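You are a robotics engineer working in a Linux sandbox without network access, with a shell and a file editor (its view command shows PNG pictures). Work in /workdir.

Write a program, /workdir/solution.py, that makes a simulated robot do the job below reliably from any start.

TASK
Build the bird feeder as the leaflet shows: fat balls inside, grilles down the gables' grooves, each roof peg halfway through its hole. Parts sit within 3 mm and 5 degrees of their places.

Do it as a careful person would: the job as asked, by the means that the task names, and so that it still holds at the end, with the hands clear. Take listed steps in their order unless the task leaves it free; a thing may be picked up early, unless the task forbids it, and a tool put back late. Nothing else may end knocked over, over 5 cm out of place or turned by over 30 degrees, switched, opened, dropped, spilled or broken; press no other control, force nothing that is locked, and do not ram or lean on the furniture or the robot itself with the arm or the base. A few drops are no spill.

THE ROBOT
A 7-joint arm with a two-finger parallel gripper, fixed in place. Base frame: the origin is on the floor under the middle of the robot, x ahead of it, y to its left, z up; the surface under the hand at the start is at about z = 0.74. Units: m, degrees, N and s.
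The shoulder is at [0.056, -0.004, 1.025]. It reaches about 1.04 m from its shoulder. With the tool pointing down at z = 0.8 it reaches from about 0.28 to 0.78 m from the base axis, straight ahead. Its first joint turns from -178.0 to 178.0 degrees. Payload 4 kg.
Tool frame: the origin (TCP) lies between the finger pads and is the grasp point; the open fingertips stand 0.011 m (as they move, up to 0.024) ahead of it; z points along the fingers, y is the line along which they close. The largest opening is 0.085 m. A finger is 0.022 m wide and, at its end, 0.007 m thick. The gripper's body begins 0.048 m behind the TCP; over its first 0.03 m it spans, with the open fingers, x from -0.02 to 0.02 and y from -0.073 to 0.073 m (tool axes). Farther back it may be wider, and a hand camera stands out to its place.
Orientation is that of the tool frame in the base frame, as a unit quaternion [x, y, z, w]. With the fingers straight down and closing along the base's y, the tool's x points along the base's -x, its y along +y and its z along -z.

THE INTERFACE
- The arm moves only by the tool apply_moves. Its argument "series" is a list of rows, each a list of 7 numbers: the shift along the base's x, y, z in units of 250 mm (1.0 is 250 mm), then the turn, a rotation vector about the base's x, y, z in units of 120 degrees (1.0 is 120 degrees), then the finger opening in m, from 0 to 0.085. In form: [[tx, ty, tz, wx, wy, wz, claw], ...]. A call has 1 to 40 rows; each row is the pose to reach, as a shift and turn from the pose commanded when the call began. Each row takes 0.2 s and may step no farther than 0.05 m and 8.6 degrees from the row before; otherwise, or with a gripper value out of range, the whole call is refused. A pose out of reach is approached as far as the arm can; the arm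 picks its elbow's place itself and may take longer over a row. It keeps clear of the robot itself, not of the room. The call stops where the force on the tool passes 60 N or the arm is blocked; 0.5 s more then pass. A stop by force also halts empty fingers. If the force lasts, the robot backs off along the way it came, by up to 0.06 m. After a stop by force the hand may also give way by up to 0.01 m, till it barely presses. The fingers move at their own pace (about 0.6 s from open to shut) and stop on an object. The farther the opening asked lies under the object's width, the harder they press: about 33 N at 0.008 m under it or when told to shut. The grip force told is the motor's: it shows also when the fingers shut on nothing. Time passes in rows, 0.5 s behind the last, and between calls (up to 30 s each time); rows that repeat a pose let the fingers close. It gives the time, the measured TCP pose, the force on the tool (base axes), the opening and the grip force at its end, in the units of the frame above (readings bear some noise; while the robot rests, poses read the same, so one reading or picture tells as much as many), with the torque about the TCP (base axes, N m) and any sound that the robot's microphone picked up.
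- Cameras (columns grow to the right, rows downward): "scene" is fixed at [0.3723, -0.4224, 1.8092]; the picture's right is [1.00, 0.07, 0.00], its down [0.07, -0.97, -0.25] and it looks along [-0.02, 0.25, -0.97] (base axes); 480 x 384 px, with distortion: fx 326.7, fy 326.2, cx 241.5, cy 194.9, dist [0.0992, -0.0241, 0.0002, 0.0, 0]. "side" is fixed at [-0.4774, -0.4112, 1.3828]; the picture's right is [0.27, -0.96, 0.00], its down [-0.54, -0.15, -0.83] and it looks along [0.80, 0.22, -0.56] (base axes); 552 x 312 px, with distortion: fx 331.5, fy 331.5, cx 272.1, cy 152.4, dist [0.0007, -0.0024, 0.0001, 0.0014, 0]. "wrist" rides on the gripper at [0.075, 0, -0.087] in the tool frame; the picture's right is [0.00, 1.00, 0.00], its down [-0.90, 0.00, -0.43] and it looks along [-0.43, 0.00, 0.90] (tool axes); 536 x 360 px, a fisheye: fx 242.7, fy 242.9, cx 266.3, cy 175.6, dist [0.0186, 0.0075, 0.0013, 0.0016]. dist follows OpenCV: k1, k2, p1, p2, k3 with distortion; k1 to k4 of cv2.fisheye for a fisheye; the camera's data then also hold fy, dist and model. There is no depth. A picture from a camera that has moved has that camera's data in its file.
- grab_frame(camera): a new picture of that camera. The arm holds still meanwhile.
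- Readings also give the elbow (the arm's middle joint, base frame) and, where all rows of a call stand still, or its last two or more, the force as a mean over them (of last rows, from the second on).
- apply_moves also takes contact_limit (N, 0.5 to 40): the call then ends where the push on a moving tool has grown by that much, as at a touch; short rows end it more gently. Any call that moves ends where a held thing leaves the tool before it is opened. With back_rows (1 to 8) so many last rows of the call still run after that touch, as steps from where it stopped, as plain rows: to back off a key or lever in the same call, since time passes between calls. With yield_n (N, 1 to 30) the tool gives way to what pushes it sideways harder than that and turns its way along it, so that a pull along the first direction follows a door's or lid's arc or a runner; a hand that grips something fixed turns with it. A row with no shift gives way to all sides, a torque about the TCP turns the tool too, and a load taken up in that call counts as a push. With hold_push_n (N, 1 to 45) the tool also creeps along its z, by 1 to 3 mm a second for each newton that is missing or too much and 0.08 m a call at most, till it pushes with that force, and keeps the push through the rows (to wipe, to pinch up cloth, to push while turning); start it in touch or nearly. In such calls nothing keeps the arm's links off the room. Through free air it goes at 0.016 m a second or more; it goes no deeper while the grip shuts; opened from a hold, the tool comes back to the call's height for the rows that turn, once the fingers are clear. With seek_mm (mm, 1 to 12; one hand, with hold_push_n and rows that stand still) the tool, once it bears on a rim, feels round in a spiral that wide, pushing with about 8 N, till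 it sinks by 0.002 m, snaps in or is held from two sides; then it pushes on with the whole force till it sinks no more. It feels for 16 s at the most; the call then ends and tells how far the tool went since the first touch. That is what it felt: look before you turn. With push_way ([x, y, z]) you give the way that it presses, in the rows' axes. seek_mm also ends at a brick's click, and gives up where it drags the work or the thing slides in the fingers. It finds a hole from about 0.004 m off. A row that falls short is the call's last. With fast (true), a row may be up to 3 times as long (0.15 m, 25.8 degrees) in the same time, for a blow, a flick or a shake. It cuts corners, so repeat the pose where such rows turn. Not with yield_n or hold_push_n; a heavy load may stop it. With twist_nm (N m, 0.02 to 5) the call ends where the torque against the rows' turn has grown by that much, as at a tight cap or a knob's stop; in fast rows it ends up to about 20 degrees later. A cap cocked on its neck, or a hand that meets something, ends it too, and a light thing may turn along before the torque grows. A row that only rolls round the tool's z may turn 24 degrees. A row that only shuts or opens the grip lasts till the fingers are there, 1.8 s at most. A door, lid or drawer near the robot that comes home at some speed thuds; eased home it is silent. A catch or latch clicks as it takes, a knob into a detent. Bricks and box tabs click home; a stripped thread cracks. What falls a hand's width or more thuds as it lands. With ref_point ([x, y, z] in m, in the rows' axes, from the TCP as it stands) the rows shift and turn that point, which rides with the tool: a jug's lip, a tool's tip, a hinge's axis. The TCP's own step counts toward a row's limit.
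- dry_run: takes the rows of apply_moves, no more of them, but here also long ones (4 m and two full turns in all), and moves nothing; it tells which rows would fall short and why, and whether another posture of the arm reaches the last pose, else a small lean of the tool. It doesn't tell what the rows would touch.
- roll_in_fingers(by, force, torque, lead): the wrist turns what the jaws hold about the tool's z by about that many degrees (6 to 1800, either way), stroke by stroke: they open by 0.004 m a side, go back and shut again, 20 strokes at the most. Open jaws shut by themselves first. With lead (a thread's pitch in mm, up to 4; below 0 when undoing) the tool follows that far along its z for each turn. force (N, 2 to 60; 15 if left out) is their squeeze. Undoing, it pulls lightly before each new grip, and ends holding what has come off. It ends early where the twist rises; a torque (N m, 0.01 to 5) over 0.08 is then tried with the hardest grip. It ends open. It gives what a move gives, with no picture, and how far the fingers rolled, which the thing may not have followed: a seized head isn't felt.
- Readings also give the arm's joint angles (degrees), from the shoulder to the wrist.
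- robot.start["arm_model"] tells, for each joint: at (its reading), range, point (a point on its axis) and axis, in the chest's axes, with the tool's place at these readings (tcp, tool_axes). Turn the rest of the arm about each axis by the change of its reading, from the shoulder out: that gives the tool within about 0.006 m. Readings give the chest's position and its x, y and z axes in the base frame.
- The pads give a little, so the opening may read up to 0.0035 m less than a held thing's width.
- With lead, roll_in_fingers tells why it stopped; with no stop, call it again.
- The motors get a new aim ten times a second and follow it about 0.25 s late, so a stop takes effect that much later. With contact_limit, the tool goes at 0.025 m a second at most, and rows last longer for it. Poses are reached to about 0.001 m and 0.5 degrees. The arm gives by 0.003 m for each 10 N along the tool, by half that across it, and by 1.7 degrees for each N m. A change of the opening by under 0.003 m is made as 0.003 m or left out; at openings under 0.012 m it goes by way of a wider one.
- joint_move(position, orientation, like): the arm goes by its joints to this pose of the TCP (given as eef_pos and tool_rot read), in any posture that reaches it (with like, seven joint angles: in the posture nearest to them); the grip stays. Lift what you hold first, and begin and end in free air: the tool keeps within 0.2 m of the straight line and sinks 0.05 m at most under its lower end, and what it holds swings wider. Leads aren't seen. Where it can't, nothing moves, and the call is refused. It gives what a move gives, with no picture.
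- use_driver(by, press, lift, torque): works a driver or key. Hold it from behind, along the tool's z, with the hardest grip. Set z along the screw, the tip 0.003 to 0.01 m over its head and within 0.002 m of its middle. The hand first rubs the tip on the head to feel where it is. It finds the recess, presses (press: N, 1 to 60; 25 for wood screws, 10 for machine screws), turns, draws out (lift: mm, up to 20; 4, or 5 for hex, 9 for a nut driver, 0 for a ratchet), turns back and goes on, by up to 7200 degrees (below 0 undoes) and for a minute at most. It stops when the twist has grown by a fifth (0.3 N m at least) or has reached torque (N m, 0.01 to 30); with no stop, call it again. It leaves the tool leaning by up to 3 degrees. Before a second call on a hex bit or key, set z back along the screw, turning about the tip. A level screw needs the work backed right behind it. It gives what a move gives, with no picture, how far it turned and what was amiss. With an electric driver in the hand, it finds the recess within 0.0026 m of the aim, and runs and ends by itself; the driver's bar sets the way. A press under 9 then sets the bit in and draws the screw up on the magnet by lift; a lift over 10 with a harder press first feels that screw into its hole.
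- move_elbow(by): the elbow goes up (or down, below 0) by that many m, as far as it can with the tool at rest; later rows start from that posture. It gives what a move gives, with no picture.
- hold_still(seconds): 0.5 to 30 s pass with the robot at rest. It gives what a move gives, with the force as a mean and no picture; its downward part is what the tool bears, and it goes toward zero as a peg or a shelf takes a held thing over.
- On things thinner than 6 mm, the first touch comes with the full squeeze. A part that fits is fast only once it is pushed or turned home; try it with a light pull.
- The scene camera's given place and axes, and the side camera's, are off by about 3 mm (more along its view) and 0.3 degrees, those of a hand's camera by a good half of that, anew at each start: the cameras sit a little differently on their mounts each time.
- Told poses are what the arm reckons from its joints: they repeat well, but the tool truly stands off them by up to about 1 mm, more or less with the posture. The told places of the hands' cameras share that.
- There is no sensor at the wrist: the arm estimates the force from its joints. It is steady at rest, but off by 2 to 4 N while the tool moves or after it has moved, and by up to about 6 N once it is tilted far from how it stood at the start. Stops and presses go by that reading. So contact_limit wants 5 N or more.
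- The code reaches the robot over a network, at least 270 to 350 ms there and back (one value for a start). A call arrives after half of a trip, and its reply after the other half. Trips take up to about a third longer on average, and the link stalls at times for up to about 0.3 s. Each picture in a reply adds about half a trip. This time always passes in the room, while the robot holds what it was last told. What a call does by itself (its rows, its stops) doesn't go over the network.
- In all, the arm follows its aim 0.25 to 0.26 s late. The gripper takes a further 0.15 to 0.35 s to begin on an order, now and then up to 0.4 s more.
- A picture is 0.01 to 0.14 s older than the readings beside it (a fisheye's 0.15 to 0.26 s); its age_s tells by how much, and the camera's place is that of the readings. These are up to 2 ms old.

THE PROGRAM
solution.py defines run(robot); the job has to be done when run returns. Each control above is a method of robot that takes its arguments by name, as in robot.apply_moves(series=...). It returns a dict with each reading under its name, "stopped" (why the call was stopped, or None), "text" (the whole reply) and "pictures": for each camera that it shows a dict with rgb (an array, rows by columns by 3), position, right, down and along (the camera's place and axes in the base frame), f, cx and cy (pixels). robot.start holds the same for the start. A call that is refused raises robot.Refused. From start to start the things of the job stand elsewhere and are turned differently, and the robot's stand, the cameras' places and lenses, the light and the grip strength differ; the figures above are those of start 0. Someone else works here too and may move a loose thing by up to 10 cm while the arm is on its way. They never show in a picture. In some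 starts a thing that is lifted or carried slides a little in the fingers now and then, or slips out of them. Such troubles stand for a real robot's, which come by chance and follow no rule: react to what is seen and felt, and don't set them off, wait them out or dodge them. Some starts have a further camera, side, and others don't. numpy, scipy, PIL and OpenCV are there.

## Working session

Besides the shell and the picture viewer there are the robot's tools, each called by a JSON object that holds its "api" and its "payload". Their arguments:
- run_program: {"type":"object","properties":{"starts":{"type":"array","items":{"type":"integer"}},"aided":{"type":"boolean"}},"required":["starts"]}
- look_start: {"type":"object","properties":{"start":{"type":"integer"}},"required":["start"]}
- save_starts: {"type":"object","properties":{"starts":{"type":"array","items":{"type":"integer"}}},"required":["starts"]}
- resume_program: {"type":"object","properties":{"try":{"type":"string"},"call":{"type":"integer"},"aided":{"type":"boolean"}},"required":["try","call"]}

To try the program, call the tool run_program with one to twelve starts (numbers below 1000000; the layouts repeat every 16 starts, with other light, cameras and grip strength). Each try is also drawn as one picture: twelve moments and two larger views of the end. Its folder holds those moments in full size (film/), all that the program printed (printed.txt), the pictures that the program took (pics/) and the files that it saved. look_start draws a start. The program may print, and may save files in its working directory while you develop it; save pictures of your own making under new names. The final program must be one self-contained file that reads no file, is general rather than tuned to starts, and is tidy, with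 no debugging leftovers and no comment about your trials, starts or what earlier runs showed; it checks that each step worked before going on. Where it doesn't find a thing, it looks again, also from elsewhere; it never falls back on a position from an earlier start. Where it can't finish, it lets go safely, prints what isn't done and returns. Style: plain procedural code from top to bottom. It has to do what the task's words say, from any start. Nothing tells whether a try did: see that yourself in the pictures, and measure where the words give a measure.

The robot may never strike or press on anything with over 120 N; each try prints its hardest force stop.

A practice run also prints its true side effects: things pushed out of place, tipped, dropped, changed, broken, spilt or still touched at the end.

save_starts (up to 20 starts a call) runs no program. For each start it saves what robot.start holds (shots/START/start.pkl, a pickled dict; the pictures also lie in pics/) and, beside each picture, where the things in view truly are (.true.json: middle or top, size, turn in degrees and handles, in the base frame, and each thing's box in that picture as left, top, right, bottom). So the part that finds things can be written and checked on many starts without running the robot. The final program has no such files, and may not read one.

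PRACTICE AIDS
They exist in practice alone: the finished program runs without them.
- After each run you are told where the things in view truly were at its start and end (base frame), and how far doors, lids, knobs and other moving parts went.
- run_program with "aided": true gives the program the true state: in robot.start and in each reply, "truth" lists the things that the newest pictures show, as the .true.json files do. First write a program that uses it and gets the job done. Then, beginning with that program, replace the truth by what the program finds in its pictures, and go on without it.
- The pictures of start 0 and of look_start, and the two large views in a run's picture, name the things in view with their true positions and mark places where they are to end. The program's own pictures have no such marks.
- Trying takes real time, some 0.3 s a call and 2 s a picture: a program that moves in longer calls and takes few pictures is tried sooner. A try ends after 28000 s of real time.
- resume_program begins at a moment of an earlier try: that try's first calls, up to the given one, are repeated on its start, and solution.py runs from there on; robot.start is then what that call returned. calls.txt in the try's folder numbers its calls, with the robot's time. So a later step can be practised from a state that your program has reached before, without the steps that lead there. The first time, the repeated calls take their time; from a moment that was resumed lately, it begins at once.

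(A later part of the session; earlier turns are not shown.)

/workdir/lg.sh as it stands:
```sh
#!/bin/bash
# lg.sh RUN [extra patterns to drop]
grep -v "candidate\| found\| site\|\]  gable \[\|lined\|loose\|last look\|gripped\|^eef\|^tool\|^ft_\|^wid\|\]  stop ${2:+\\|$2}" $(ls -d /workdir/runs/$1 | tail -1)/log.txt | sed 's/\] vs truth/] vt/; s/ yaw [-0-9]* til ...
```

```bash
cd /workdir; cat src/d_motion.py src/g_run.py
```

```text
# ---------------------------------------------------------------- moving the arm

SHOULDER, UPPER_ARM, FOREARM, WRIST = np.array([60.0, 0.0, 1025.0]), 420.8, 314.3, 309.5
TABLE_EDGE = -265
FELL_SHORT = "the arm fell short"
PARKED = shift(0, -170, 270) @ facing(270)
LEAFLET_STAND = np.vstack([rectangle(-190, 350, 122, 400, TABLE), rectangle(-190, 350, 270, 400, 235)])
ROOM = [box(-405, 900, TABLE_EDGE, 400, -100, TABLE), box(-370, 370, -225, 115, TABLE, BOARD), LEAFLET_STAND,
        apply(shift(-490) @ turn(z=13.9), box(-200, 0, -1100, 600, -100, 900))]


class Trouble(Exception):
    """A step didn't go as planned."""


def angles_of(T):
    """The heading, lean and roll of a tool pose; the heading runs through the turns that the wrist can make."""
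    pointing = T[:3, 2]
    axis = np.cross(-Z, pointing)
    swing = axis / (norm(axis) + 1e-9) * np.degrees(np.arccos(np.clip(-pointing[2], -1, 1)))
    heading = bearing(-(turn(*-swing) @ T)[:3, 0])
    wrist = T[:3, 3] - WRIST * pointing
    inward = 270 + wrap(bearing(apply(inv(S.bench), SHOULDER) - wrist) - 270)
    roll, lean, _ = apply(turn(z=-heading), swing)
    return np.array([inward + wrap(heading - inward), -lean, roll])


def posture(T, reach=716):
    """The joint angles that reach a tool pose with the elbow up, or None if it's too near a limit."""
    B = S.bench @ T
    wrist = B[:3, 3] - WRIST * B[:3, 2] - SHOULDER
    span = norm(wrist)
    if not 250 < span < reach:
        return None
    elbow = np.degrees(np.arccos((span ** 2 - UPPER_ARM ** 2 - FOREARM ** 2) / (2 * UPPER_ARM * FOREARM)))
    shoulder = np.degrees(np.arccos(wrist[2] / span)
                          - np.arccos((UPPER_ARM ** 2 + span ** 2 - FOREARM ** 2) / (2 * UPPER_ARM * span)))
    hand = (turn(z=bearing(wrist)) @ turn(y=shoulder + elbow))[:3, :3].T @ B[:3, :3]
    twist, bend = bearing(hand[:, 2]), np.degrees(np.arccos(np.clip(hand[2, 2], -1, 1)))
    spin = wrap(180 - bearing((-hand[2, 0], hand[2, 1])))
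    if not 12 < bend < 112 or abs(twist) > max(85, 45 + bend) or abs(spin) > 165:
        return None
    return [bearing(wrist), shoulder, 0.0, elbow, -twist, bend, spin]


def read(reply):
    base = shift(*1000 * np.array(reply["eef_pos"]))
    base[:3, :3] = Rotation.from_quat(reply["tool_rot"]).as_matrix()
    S.reply, S.tool, S.width = reply, inv(S.bench) @ base, 1000 * reply["width"]


def pose_along(steps, T):
    """The pose on a chain of steps that lies nearest to T."""
    poses = [nudge(A, difference(A, B) * share) for A, B in zip(steps, steps[1:])
             for share in np.linspace(0, 1, 2 + int(8 * norm(difference(A, B))))]
    return min(poses, key=lambda P: norm(difference(P, T)))


def move(*targets, opening=None, pace=40.0, rest=0, give=8.0, **options):
    """Goes straight from pose to pose, so many mm a row. Gives None, or why it stopped short.

    S.aim follows the commanded pose; give is how far the arm may be pressed off it."""
    S.opening = S.opening if opening is None else float(np.clip(opening, 0, 85))
    steps = [S.aim]
    for target in targets or [S.aim]:
        start, way = steps[-1], difference(steps[-1], target)
        count = int(max(1, np.ceil(norm(way[:3]) / pace), np.ceil(norm(way[3:]) / min(8, pace / 4))))
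        steps += [nudge(start, way * k / count) for k in range(1, count + 1)]
    steps += steps[-1:] * rest
    for first in range(0, len(steps) - 1, 20):
        chain = [S.aim] + steps[first + 1:first + 21]
        rows = [difference(S.bench @ S.aim, S.bench @ T) / (250, 250, 250, 120, 120, 120) for T in chain[1:]]
        read(S.robot.apply_moves(series=[row.tolist() + [S.opening / 1000] for row in rows], **options))
        error = difference(chain[-1], S.tool)
        if S.reply["stopped"] and "contact_limit" in options and norm(S.reply["ft_force"]) < 45:
            S.aim = pose_along(chain, S.tool)
        elif S.reply["stopped"] or norm(error) > 8:
            note('   short', error, p6(chain[-1])[:3], angles_of(chain[-1]), S.reply['joint angles'], p6(S.tool)[:3], angles_of(S.tool), S.reply['text'][-260:].replace('\n', ' '))
            S.aim = S.tool
        else:
            if norm(error) > min(give, 4): note('   off aim', error, give)
            S.aim = chain[-1] if norm(error) < give else S.tool
            continue
        return S.reply["stopped"] or FELL_SHORT
    return None


def swing_to(T):
    """Goes by the joints to a pose in free air, and so into the usual posture."""
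    goal = S.bench @ T
    read(S.robot.joint_move(position=(goal[:3, 3] / 1000).tolist(), like=[float(q) for q in posture(T)],
                            orientation=Rotation.from_matrix(goal[:3, :3]).as_quat().tolist()))
    S.aim = T


def surroundings(but=None):
    """Everything on the bench that the hand must keep clear of."""
    solids = ROOM + S.racks + S.unexplored
    for part in S.parts:
        if part.pose is not None and part is not S.held and part is not but:
            solids = solids + placed(part.pose, part.kind.hulls)
    return obstacle_set(solids)


def carried_solids():
    return hand_solids(S.width) + (placed(S.grip, S.held.kind.hulls) if S.held else [])


def routes(A, B, obstacles):
    """Ways from A to B that keep their distance from everything, the lowest and shortest first."""
    solids, start, end = carried_solids(), angles_of(A), angles_of(B)
    length = max(norm(B[:3, 3] - A[:3, 3]), 2.5 * norm(end - start), 1.0)
    first, last = (min(15.0, clearance(T, solids, obstacles) - 1.5) for T in (A, B))
    detours = product((0, 20, 45, 75, 110, 150, 200), (0, -50, -100, -160, 50), (0.35, 0.1, 0.0), (0, 1))
    room = min(A[1, 3], B[1, 3]) - TABLE_EDGE if S.held else np.inf
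    detours = sorted(detours, key=lambda d: 1.5 * d[0] + max(-d[1], 3 * d[1]) - 20 * d[2] + 70 * d[3]
                     + 400 * (-d[1] > max(0, room - 30)))
    for unchecked, (up, aside, slope, upright) in product((0, 0.25), detours):
        rise = np.array([0, aside, up])
        height = max(norm(rise), 2.5 * upright * norm([start[1:], end[1:]], axis=1).max())
        corners = np.array([(0, 0), (slope, 1), (1 - slope, 1), (1, 0)])
        stations = [(a + (b - a) * k / count, k == count) for a, b in zip(corners, corners[1:])
                    for count in [int(np.ceil(norm((b - a) * (length, height)) / 18))] for k in range(1, count + 1)]
        path = []
        for k, ((share, lift), corner) in enumerate(stations):
            angles = (start + share * (end - start)) * (1 - upright * lift * np.array([0, 1, 1]))
            T = shift(*A[:3, 3] + share * (B - A)[:3, 3] + lift * rise) @ facing(*angles)
            gap = clearance(T, solids, obstacles) if posture(T, 728) or k < unchecked * len(stations) else -np.inf
            wanted = min(first + share * length / 4, last + (1 - share) * length / 4) + lift * abs(aside) / 4
            if gap < min(15.0, wanted):
                break
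            path += [T] * int(corner or k % 2 or gap < 25) + [T] * int(corner and gap < 25)
        else:
            yield path


def risen(T, obstacles):
    """A pose itself or, if it reaches in among other things, the nearest free one straight above it."""
    solids = carried_solids()
    if clearance(T, solids, obstacles) > 0.5:
        return T
    return next((P for up in range(10, 140, 10) for P in [shift(z=up) @ T] if clearance(P, solids, obstacles) > 12), T)


def travel(target, opening=None):
    """Takes the hand and its load to a pose, clear of everything. Where the arm falls short, it goes another way."""
    obstacles = surroundings()
    if target is not PARKED and not any(routes(risen(S.aim, obstacles), risen(target, obstacles), obstacles)):
        travel(PARKED)
    for skipped in (0, 4, 14):
        A, B = risen(S.aim, obstacles), risen(target, obstacles)
        paths = list(islice(routes(A, B, obstacles), skipped + 1))
        if not paths:
            note('   no way', p6(A)[:3], angles_of(A), p6(B)[:3], angles_of(B), bool(posture(A)), bool(posture(B)), clearance(A, carried_solids(), obstacles), clearance(B, carried_solids(), obstacles))
            raise Trouble("no free way")
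        way_out, way_down = [A, A] * (A is not S.aim), [B, target] * (B is not target)
        stopped = move(*way_out, *paths[-1], *way_down, opening=opening, give=2.0)
        if stopped != FELL_SHORT:
            break
    if stopped:
        raise Trouble(stopped)


def look(camera="wrist"):
    return make_view(S.robot.grab_frame(camera=camera)["pictures"][camera], S.width)


def look_at(point, distance, heading=270, lean=0, roll=0, blockers=()):
    """A wrist picture of a point, from about so far beyond the fingers, as near that way as the arm can stand."""
    obstacles, solids = surroundings(), carried_solids()
    changes = product((0, 40, 90), (0, -25, 25, -50, 50), (0, -12, 12, -25, 25, -38, 38), (0, -12, 12, -25, 25))
    changes = sorted(changes, key=lambda c: norm(np.multiply(c, (0.4, 0.6, 1, 1))))
    stands = [shift(*point) @ facing(*np.add((heading, lean, roll), change)) @ shift(-35, 0, -distance - farther)
              for farther, *change in changes]
    poses = (T for screens, T in product((list(blockers), []), stands)
             if posture(T) and not hidden(np.array([point]), (T @ MOUNT)[:3, 3], screens, 2)[0]
             and clearance(T, solids, obstacles) > 16)
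    for T in islice(poses, 8):
        if any(routes(risen(S.aim, obstacles), T, obstacles)):
            travel(T)
            if abs(S.reply["joint angles"][2]) > 25:
                before = S.reply["joint angles"][:3]
                read(S.robot.move_elbow(by=0.2))
                note('   elbow', before, S.reply["joint angles"][:3], difference(S.aim, S.tool), S.reply['text'][:60].replace('\n', ' '))
            return look()
    raise Trouble("no place to look from")


# ---------------------------------------------------------------- the job

LAST_VIEWS = [((-110, 0, 60), 150, 330, 10), ((0, -60, 40), 150, 270, 25), ((110, 0, 60), 150, 200, 10),
              ((0, 60, 40), 170, 270, -25)]


def fitted_at(seat):
    return next((part for part in S.parts if part.seat is not None and np.allclose(part.seat, seat)), None)


def splay(views):
    """How much farther apart than their feet the gables' tops stand. A grille that has missed a groove splays them."""
    poses = [leaning_pose(gable, views) for gable in standing_gables()]
    note('   splay', round(norm((poses[0] - poses[1]) @ (0, 0, 110, 1)) - 176, 1), [off(GABLE, P) for P in poses])
    return norm((poses[0] - poses[1]) @ (0, 0, 110, 1)) - 176


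def sits_right(part, views):
    """Whether a fitted part that was just measured is in its place on the floor."""
    measured = part.pose
    check_site(views)
    part.pose = measured
    distance, angle = misfit(part)
    note('FITTED', part.kind.name, round(distance, 1), round(angle, 1), true_seat(part.kind, part.pose))
    return distance < 2.7 and angle < 4.5 and not (part.kind is GRILLE and splay(views) > 3.5)


def next_loose(kind, seat):
    """The loose part of a kind that lies nearest to a seat; one that has given trouble has to wait."""
    loose = [part for part in S.parts if part.kind is kind and part.seat is None]
    lost = [part for part in loose if part.pose is None and part.last_seen is not None]
    if lost or all(part.pose is None for part in loose):
        search(kind, lost[0].last_seen if lost else None)
        S.unexplored = []
    found = [part for part in loose if part.pose is not None]
    if not found:
        raise Trouble(f"a {kind.name} wasn't found")
    return min(found, key=lambda part: (part.looks, norm((part.pose - seat)[:2, 3])))


def centre_peg(part):
    """Measures a peg in its hole and moves it toward halfway. Gives whether it is there."""
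    pushed_to = part.pose
    right = sits_right(part, locate(part))
    if part.looks == 1:
        part.standoff = np.clip(part.standoff + (inv(pushed_to) @ part.pose)[0, 3], 37, 41)
    depth = peg_depths(part).mean()
    note('DEPTH', peg_depths(part), round(part.standoff, 1), part.pushes)
    if depth < -min(2.0, 0.6 + 0.3 * part.pushes):
        push_peg(part, -0.3 - depth)
        return False
    if depth > 1.8 and part.looks > 1:
        draw_peg(part, depth + 6)
    return right and depth <= 1.8


def try_step(kind, seat):
    """Takes one step of the leaflet on from wherever it stands. Gives whether it is done."""
    part = fitted_at(seat) or next_loose(kind, seat)
    if kind is PEG and part.seat is not None:
        return centre_peg(part)
    views = locate(part, None if part.seat is None else seat_pose(kind, seat))
    if part.seat is not None and sits_right(part, views):
        return True
    if part.seat is not None and part.looks == 1:
        return False
    plan = plan_grasp(part, seat, views)
    if plan is None:
        set_aside(part, seat, views)
        return False
    note('plan', round(plan.cost, 1), angles_of(part.pose @ plan.spin @ plan.hold.tool), plan.opening)
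    take(part, plan)
    put(part, seat)
    if kind is PEG:
        push_peg(part, -3 - peg_depths(part).mean())
    return False


def recover():
    """After a trouble: lifts the hand clear, and sets down what it still holds or notes what it has lost."""
    part = S.held
    if part and not holding():
        points = apply(S.tool @ S.grip, np.vstack(part.kind.hulls))
        S.unexplored = [np.vstack([points - 25 * Z, points * (1, 1, 0) + TABLE * Z])]
        S.held, part.pose, part.last_seen = None, None, points.mean(axis=0)
        move(opening=S.hold.width + part.kind.gape, rest=2)
    move(shift(z=np.clip(190 - S.aim[2, 3], 0, 50)) @ S.aim, pace=8, contact_limit=12)
    if abs(S.reply["joint angles"][2]) > 80:
        high = shift(z=60) @ PARKED
        move(shift(z=high[2, 3] - S.aim[2, 3]) @ S.aim)
        if S.aim[2, 3] > (270 if S.held else 210):
            swing_to(high)
    if S.held:
        put_back(part)


def do_step(kind, seat):
    trouble = None
    for _ in range(30):
        try:
            if trouble:
                recover()
            trouble = None
            if try_step(kind, seat):
                return
        except (Trouble, S.robot.Refused) as error:
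            trouble = error
            note('TROUBLE', trouble)
    raise Trouble(trouble or f"a {kind.name} doesn't sit right")


def doubtful_steps():
    """Looks over the finished feeder. Gives the steps to go through again: a cup's if it seems to have moved, and
    those of the pegs, since fitting the second one rocks the first."""
    views = [look_at(*entry) for entry in LAST_VIEWS]
    check_site(views)
    doubtful = []
    for kind, seat in LEAFLET:
        if kind.filling:
            expected = seat_pose(kind, seat)
            pose, support = fit(kind, expected, views, (2, 2, 1, 0.3, 0.3, 1), None, blockers(fitted_at(seat)))
            note('LAST', kind.name, difference(expected, pose), round(support, 2), true_seat(kind, pose))
            if support < 0.3 or norm((pose - expected)[:3, 3]) > 2.5:
                doubtful.append((kind, seat))
    return doubtful + LEAFLET[-2:]


def clear_away():
    """Sets down whatever the hand still holds and takes the hand well away from the feeder."""
    try:
        recover()
        travel(PARKED, opening=85)
    except (Trouble, S.robot.Refused):
        if S.held:
            advance(shift(z=-300) @ S.aim, -Z, 0, 4, 6)
            let_go(S.hold.width + S.held.kind.gape)
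        move(shift(z=80) @ S.aim, pace=8, contact_limit=12)


def run(robot):
    S.robot, S.bench, S.mount_error = robot, shift(z=776), np.eye(4)
    S.floor, S.held, S.racks, S.unexplored, S.searches = part_of(FLOOR), None, [], UNEXPLORED, 0
    S.parts = [S.floor] + [part_of(kind) for kind, _ in LEAFLET]
    read(robot.start)
    S.aim, S.opening = S.tool, 85.0
    steps = LEAFLET[:]
    try:
        survey()
        for last_round in (False, True):
            while steps:
                checkpoint(*steps[0])
                do_step(*steps[0])
                steps.pop(0)
            steps = [] if last_round else doubtful_steps()
        print("The feeder is built.")
    except (Trouble, robot.Refused) as error:
        print(f"Stopped: {error}. Not done:", ", ".join(kind.name for kind, _ in steps) or "the last check")
    clear_away()
```

```bash
cd /workdir; ./lg.sh 038_start2203 "joints" | grep -n "TROUBLE\|FAILED\|FAKE\|put\|DROP\|step" | head -40; ./lg.sh 038_start2203 | grep -n "short" | head -5
```

```text
15:[54/18] put 0 17.16 [-0.77 -0.07 17.16] [0.12 -0.11 0.19] [0.9, 0.7, -0.1] True False
16:[58/18] put 1 17.16 [-0.21 0.1 17.16] [0.12 -0.11 0.19] [-1.3, 1.4, 0.1] True False
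18:[68/19] put 2 0.16 [0.19 0.54 0.16] [-0.04 -0.11 0.11] [-1.5, 1.5, 0.5] False False
29:[100/27] put 0 -0.05 [-0.21 0.02 -0.05] [-0.15 0.01 -0.14] [-3.4, 2.2, 1.3] False False
36:[120/32] DROP grille 13 24 [-103.  3.22 238.1]
37:[120/32] TROUBLE forced drop
47:[180/53] TROUBLE the fingers missed the grille
57:[236/74] TROUBLE the hand met something on its way to the grille
60:[249/77] TROUBLE the fingers missed the grille
72:[305/98] TROUBLE the hand met something on its way to the grille
89:[366/119] TROUBLE the fingers missed the grille
102:[411/134] TROUBLE the grille isn't in the fingers as it was
105:[457/139] TROUBLE the grille isn't where it was
108:[469/144] TROUBLE there is no way to grip the grille
110:[474/146] TROUBLE there is no way to grip the grille
119:[511/156] put 0 2.6 [0.54 -0.2 2.67] [-0.08 -0.13 -0.25] [-1.9, 0.3, 0.4] False False
125:[522/160] TROUBLE the grille isn't where it was
135:[578/171] TROUBLE the arm fell short
136:[582/171] TROUBLE the arm fell short
137:[586/171] TROUBLE the arm fell short
138:[590/171] TROUBLE the arm fell short
139:[594/171] TROUBLE the arm fell short
140:[598/171] TROUBLE the arm fell short
141:[602/171] TROUBLE the arm fell short
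142:[606/171] TROUBLE the arm fell short
143:[610/171] TROUBLE the arm fell short
144:[614/171] TROUBLE the arm fell short
145:[618/171] TROUBLE the arm fell short
146:[622/171] TROUBLE the arm fell short
147:[626/171] TROUBLE the arm fell short
148:[630/171] TROUBLE the arm fell short
149:[634/171] TROUBLE the arm fell short
150:[638/171] TROUBLE the arm fell short
151:[642/171] TROUBLE the arm fell short
152:[646/171] TROUBLE the arm fell short
153:[650/171] TROUBLE the arm fell short
154:[654/171] TROUBLE the arm fell short
155:[658/171] TROUBLE the arm fell short
156:[662/171] TROUBLE the arm fell short
157:[666/171] TROUBLE the arm fell short
111:[452/137]  short [0.97 4.33 8.57 0.51 -0.36 -0.13] [-282.29 -70.73 146.03] [270. 25. -0.] [43.4, 46.1, 1.0, 63.4, -16.8, 89.4, -39.7] [-281.31 -66.4 1
112:[453/137]  short [-1.24 -4.57 -8.73 -0.29 0.19 0.22] [-282.29 -70.73 146.03] [270. 25. -0.] [43.4, 46.5, 0.3, 66.1, -17.3, 86.5, -38.8] [-283.53 -75.2
161:[576/171]  short [-35.35 -14. -23.67 15.79 10.13 63.62] [-272.59 -69.06 146.07] [270. 25. 0.] [53.3, 41.7, -5.8, 73.8, -175.4, -71.9, -175.3] [-307.94
163:[577/171]  short [-35.25 -13. -22.37 15.79 10.16 63.71] [-272.59 -69.06 146.07] [270. 25. -0.] [53.2, 41.7, -5.9, 73.6, -175.3, -72.1, -175.2] [-307.8
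165:[578/171]  short [-34.95 -13.3 -21.57 21.94 13.9 63.27] [-272.59 -69.06 146.07] [270. 25. -0.] [51.9, 37.0, -6.6, 82.3, -175.5, -61.4, -174.9] [-307.5
```

```bash
cd /workdir; ./lg.sh 038_start2203 | sed -n '100,170p' | cut -c1-220; grep -n "^\[57[0-8]/" runs/038_start2203/log.txt | cut -c1-400
```

```text
[391/128]  elbow [-17.3, 18.4, 26.0] [-17.3, 18.3, 26.1] [0.4 0.07 0.2 -0.08 0.08 -0.09] clock: 1051.2 eef_pos: [0.3771, -0.239, 0.9562] tool_rot: [0
[395/129]  elbow [47.9, 47.5, 26.9] [44.9, 46.5, 21.0] [0.74 0.34 -0.08 -0.05 -0.04 -0.14] clock: 1089.5 eef_pos: [0.3823, 0.3862, 0.9175] tool_rot: [
[398/130]  elbow [80.9, 21.4, 42.6] [72.9, 19.7, 31.5] [0.4 0.03 -0.31 -0.17 -0.03 -0.09] clock: 1095.2 eef_pos: [0.3385, 0.3837, 0.9223] tool_rot: [-
[399/131] located grille [-282.18 -91.94 15.36 0.01 -0.01 -0.95] 0.5 0.57 vs truth [-7.5 0.1 -0.6] t 2
[399/131] plan 31.8 [359.05 0.01 0.01] 20
[409/133]  swing 11.75 0000000000000000000000000000000000000000
[409/133]  swung [6.38 0. 4.65 0. 11.75 0.] vt [-34.9 -0.7 1.5] t 67
[411/134]  swing 11.75 0000000000000000000000000000000000000000
[411/134]  swung [13.35 0. 8.38 -0. 23.5 0.] vt [-27.4 -0.4 3.6] t 56
[411/134] TROUBLE the grille isn't in the fingers as it was
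[450/136]  elbow [40.5, 33.7, -25.7] [46.4, 32.2, -15.6] [-0.14 -0.08 0.3 0.08 0.24 -0.25] clock: 1202.0 eef_pos: [0.3456, 0.4219, 0.9563] tool_rot: [
[452/137]  short [0.97 4.33 8.57 0.51 -0.36 -0.13] [-282.29 -70.73 146.03] [270. 25. -0.] [43.4, 46.1, 1.0, 63.4, -16.8, 89.4, -39.7] [-281.31 -66.4 1
[453/137]  short [-1.24 -4.57 -8.73 -0.29 0.19 0.22] [-282.29 -70.73 146.03] [270. 25. -0.] [43.4, 46.5, 0.3, 66.1, -17.3, 86.5, -38.8] [-283.53 -75.2
[457/139] located grille [-229.46 -94.61 15.12 0.  0.  4.37] 0.36 0.24 vs truth [-2.8 6.5 17.1] t 98
[457/139] TROUBLE the grille isn't where it was
[460/139]  elbow [73.5, 34.8, 28.4] [68.4, 33.8, 19.5] [0.73 0.72 0.5 0. 0.32 -0.25] clock: 1233.2 eef_pos: [0.3439, 0.4429, 0.9565] tool_rot: [-
[469/144] located grille [-226.62 -100.82 -1.62 -27.18 95.1 -100.78] 0.64 0.62 vs truth [0. 0.3 0.4] t 98
[469/144] TROUBLE there is no way to grip the grille
[474/146] located grille [-226.67 -101.51 -7.23 -23.76 90.96 -103.23] 0.59 0.63 vs truth [0. -0.4 -5.2] t 98
[474/146] TROUBLE there is no way to grip the grille
[485/150]  elbow [50.7, 29.3, 27.4] [39.3, 28.0, 9.8] [0.6 0.7 0.43 0.16 0.08 -0.26] clock: 1316.7 eef_pos: [0.4616, 0.2762, 0.9427] tool_rot: [-
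[486/151] located grille [-124.72 25.07 37.85 -2.23 2.51 -77.84] 0.71 0.68 vs truth [-0.3 0.3 -2.1] t 3
[486/151] plan 11.2 [282.41 9.48 -3.08] 20
[495/153]  swing 0.5 0000000000000000158999999999999999988544
[495/153]  swung [6.33 0. 5.06 0. 10.5 0.] vt [0.6 0. 1.] t 0
[497/154] grip [-0. 0.02 -0. 0.01 -0. 0.04] 0.59 [-0. 0.02 -0. 0.01 -0. 0.04] 0 vs truth [0.5 0.3 1.] t 1
[499/155] grip [-0. -0.08 -0. 0.04 -0. 0.11] 0.66 [-0. -0.08 -0. 0.04 -0. 0.11] 0 vs truth [0.7 0. 0.9] t 1
[508/156]  swing -3.5 0001111234568899999999999999999999999999
[511/156] put 0 2.6 [0.54 -0.2 2.67] [-0.08 -0.13 -0.25] [-1.9, 0.3, 0.4] False False
[518/158] located grille [0.06 29.49 39.06 0.17 0. -0.31] 0.68 0.85 vs truth [-1.5 -0.1 -0.9] t 0
[518/158] FITTED grille 0.8 0.1 TRUE [1.5 29.5 40.] t 0 floor [1.5 -1.5 0.]
[518/158]  splay 0.5 ['vs truth [-0.8 -0. -1.1] t 0', 'vs truth [-0.2 0.5 -1.] t 0']
[518/158] ===== grille [0. -31. 40.] call 518 real 1536 cpu 407 clock 1384.5
[522/160] located grille [-230.7 -104.08 16.27 -0.  -0. 168.25] 0.32 0.3 vs truth [-4. -3. 18.3] t 98
[522/160] TROUBLE the grille isn't where it was
[529/162]  elbow [22.3, 22.6, -36.1] [29.0, 20.9, -26.7] [0.51 0.16 0.2 -0.08 0.08 -0.25] clock: 1409.5 eef_pos: [0.3255, 0.3058, 0.9562] tool_rot: [0
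[534/165] located grille [-226.94 -100.97 -3.32 81.85 24.14 42.19] 0.65 0.6 vs truth [-0.3 0.1 -1.3] t 98
[534/165] regrasp 286 28 9 42
[534/165] stand [-212.73 -65.36 2.3 -88.06 -87.81 54.87] 80 27.3 [222.91 -9.4 7.14] [269.83 -0. 26.]
[542/167] grip [-0. 0.7 -0. 0.09 0. -0.21] 0.56 [-0. 0.7 -0. 0.09 0. -0.21] 0 vs truth [0.2 0. -0.2] t 117
[552/169] located grille [-212.55 -66.06 -2.39 -90.68 -90.81 52.65] 0.62 0.61 vs truth [0.1 0. -0.4] t 121
[552/169] regrasp 158 2 9 42
[552/169] stand [-272.59 -91.1 16.  -0.  -0. 179.83] 4 72.9 [450.08 -0.18 60.06] [359.83 -0.  0.]
[559/170]  joints [37.9, 35.8, -33.4, 89.3, -153.1, -59.2, -153.5] [-169.24 -115.43 59.09] [450.39 -0.08 59.71]
[560/170]  joints [40.5, 42.2, -29.8, 81.8, -157.9, -61.8, -164.5] [-295.3 -95.23 135.71] [375.68 -0.01 5.22]
[561/171] grip [-0. 0.1 -0. 0.12 0. -0.03] 0.58 [-0. 0.1 -0. 0.12 0. -0.03] 0 vs truth [2.1 0.5 4.1] t 176
[562/171]  joints [40.7, 42.7, -29.6, 82.1, -157.7, -61.0, -164.6] [-322.04 -90.95 106.51] [359.83 -0.  0.]
[563/171]  joints [40.7, 42.7, -29.6, 82.1, -157.7, -61.0, -164.6] [-322.59 -90.95 100.36] [359.83 -0.  0.]
[564/171]  joints [40.8, 43.3, -29.3, 82.6, -157.4, -60.1, -164.8] [-322.59 -90.95 100.36] [359.83 0.  0.]
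[565/171]  joints [40.7, 42.8, -29.6, 82.0, -157.7, -61.1, -164.6] [-322.59 -90.95 92.75] [359.83 0.  0.]
[566/171]  joints [40.8, 43.4, -29.3, 82.4, -157.4, -60.2, -164.8] [-323.11 -90.47 100.36] [359.83 0.  0.]
[567/171]  joints [40.7, 42.7, -29.5, 82.3, -157.7, -60.9, -164.7] [-323.11 -90.47 93.25] [359.83 0.  0.]
[568/171]  joints [40.8, 43.2, -29.3, 82.9, -157.4, -59.8, -165.0] [-322.5 -91.93 100.36] [359.83 0.  0.]
[569/171]  joints [40.5, 42.7, -29.6, 82.2, -157.8, -60.9, -164.5] [-322.5 -91.93 92.87] [359.83 0.  0.]
[570/171]  joints [40.6, 43.3, -29.3, 82.6, -157.5, -60.1, -164.7] [-321.85 -89.99 100.36] [359.83 0.  0.]
[571/171]  joints [40.9, 42.8, -29.5, 82.0, -157.7, -61.0, -164.7] [-321.85 -89.99 93.04] [359.83 0.  0.]
[572/171]  joints [41.6, 45.3, -28.3, 83.7, -156.4, -57.1, -165.8] [-323.97 -91.19 100.36] [359.83 0.  0.]
[573/171]  joints [41.6, 45.3, -28.3, 83.7, -156.4, -57.1, -165.8] [-323.97 -91.19 67.88] [359.83 0.  0.]
[574/171]  joints [41.6, 45.3, -28.3, 83.7, -156.4, -57.1, -165.8] [-323.97 -91.19 67.88] [359.83 0.  0.]
[575/171]  joints [41.0, 42.0, -29.6, 80.8, -158.3, -63.1, -164.3] [-323.97 -91.19 67.88] [359.83 0.  0.]
[576/171]  joints [53.3, 41.7, -5.8, 73.8, -175.4, -71.9, -175.3] [-323.97 -91.19 112.88] [359.83 0.  0.]
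[576/171]  short [-35.35 -14. -23.67 15.79 10.13 63.62] [-272.59 -69.06 146.07] [270. 25. 0.] [53.3, 41.7, -5.8, 73.8, -175.4, -71.9, -175.3] [-307.94
[577/171]  joints [53.2, 41.7, -5.9, 73.6, -175.3, -72.1, -175.2] [-307.94 -83.06 122.4] [334.2 7.2 -0.19]
[577/171]  short [-35.25 -13. -22.37 15.79 10.16 63.71] [-272.59 -69.06 146.07] [270. 25. -0.] [53.2, 41.7, -5.9, 73.6, -175.3, -72.1, -175.2] [-307.8
[578/171]  joints [51.9, 37.0, -6.6, 82.3, -175.5, -61.4, -174.9] [-307.84 -82.06 123.7] [334.3 7.19 -0.19]
[578/171]  short [-34.95 -13.3 -21.57 21.94 13.9 63.27] [-272.59 -69.06 146.07] [270. 25. -0.] [51.9, 37.0, -6.6, 82.3, -175.5, -61.4, -174.9] [-307.5
[578/171] TROUBLE the arm fell short
[579/171]  joints [51.5, 34.0, -7.2, 77.7, -175.8, -68.9, -174.7] [-307.54 -82.36 124.5] [334.33 0.35 -0.09]
[580/171]  joints [51.5, 34.1, -7.1, 77.6, -175.8, -68.9, -175.0] [-307.54 -82.36 174.5] [334.33 0.35 -0.09]
[580/171]  short [-26.71 -10.57 27.53 18.73 16.93 43.11] [-280.13 -70.39 146.07] [290. 25. 0.] [51.5, 34.1, -7.1, 77.6, -175.8, -68.9, -175.0] [-306.8
[581/171]  joints [51.3, 34.5, -7.1, 76.6, -176.0, -70.2, -174.6] [-306.84 -80.96 173.6] [333.82 0.35 -0.08]
657:[570/171]  joints [40.6, 43.3, -29.3, 82.6, -157.5, -60.1, -164.7] [-321.85 -89.99 100.36] [359.83 0.  0.]
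658:[570/171]  stop stopped in row 8: the of 18 limit 7 [-2.1, 3.9, 1.5] [-0.79, -0.33, -0.1]
659:[571/171]  joints [40.9, 42.8, -29.5, 82.0, -157.7, -61.0, -164.7] [-321.85 -89.99 93.04] [359.83 0.  0.]
660:[572/171]  joints [41.6, 45.3, -28.3, 83.7, -156.4, -57.1, -165.8] [-323.97 -91.19 100.36] [359.83 0.  0.]
661:[572/171]  stop stopped in row 19: the of 19 limit 7 [-1.8, 1.5, 2.4] [-0.44, -0.17, -0.11]
662:[573/171]  joints [41.6, 45.3, -28.3, 83.7, -156.4, -57.1, -165.8] [-323.97 -91.19 67.88] [359.83 0.  0.]
663:[574/171]  joints [41.6, 45.3, -28.3, 83.7, -156.4, -57.1, -165.8] [-323.97 -91.19 67.88] [359.83 0.  0.]
664:[575/171]  joints [41.0, 42.0, -29.6, 80.8, -158.3, -63.1, -164.3] [-323.97 -91.19 67.88] [359.83 0.  0.]
665:[576/171]  joints [53.3, 41.7, -5.8, 73.8, -175.4, -71.9, -175.3] [-323.97 -91.19 112.88] [359.83 0.  0.]
666:[576/171]  short [-35.35 -14. -23.67 15.79 10.13 63.62] [-272.59 -69.06 146.07] [270. 25. 0.] [53.3, 41.7, -5.8, 73.8, -175.4, -71.9, -175.3] [-307.94 -83.06 122.4] [334.2 7.2 -0.19] n: row 5 (row 5: joint 5, 7 at its end (1 is at the shoulder); short by 0.003 m and 6.0 degrees) joints allow a turn about the tool's z of: [0.0, -360.0] chest position: [-0.0001, -0.0001, 1.0249] chest axes: [[1.
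667:[577/171]  joints [53.2, 41.7, -5.9, 73.6, -175.3, -72.1, -175.2] [-307.94 -83.06 122.4] [334.2 7.2 -0.19]
668:[577/171]  short [-35.25 -13. -22.37 15.79 10.16 63.71] [-272.59 -69.06 146.07] [270. 25. -0.] [53.2, 41.7, -5.9, 73.6, -175.3, -72.1, -175.2] [-307.84 -82.06 123.7] [334.3 7.19 -0.19] n: row 1 (row 1: joint 5, 7 at its end (1 is at the shoulder); short by 0.021 m and 7.0 degrees) joints allow a turn about the tool's z of: [0.0, -360.0] chest position: [-0.0001, -0.0001, 1.0249] chest axes: [[
669:[578/171]  joints [51.9, 37.0, -6.6, 82.3, -175.5, -61.4, -174.9] [-307.84 -82.06 123.7] [334.3 7.19 -0.19]
670:[578/171]  short [-34.95 -13.3 -21.57 21.94 13.9 63.27] [-272.59 -69.06 146.07] [270. 25. -0.] [51.9, 37.0, -6.6, 82.3, -175.5, -61.4, -174.9] [-307.54 -82.36 124.5] [334.33 0.35 -0.09] n: row 3 (row 3: joint 5, 7 at its end (1 is at the shoulder); short by 0.004 m and 6.0 degrees) joints allow a turn about the tool's z of: [0.0, -360.0] chest position: [-0.0001, -0.0001, 1.0249] chest axes: [
671:[578/171] TROUBLE the arm fell short
```

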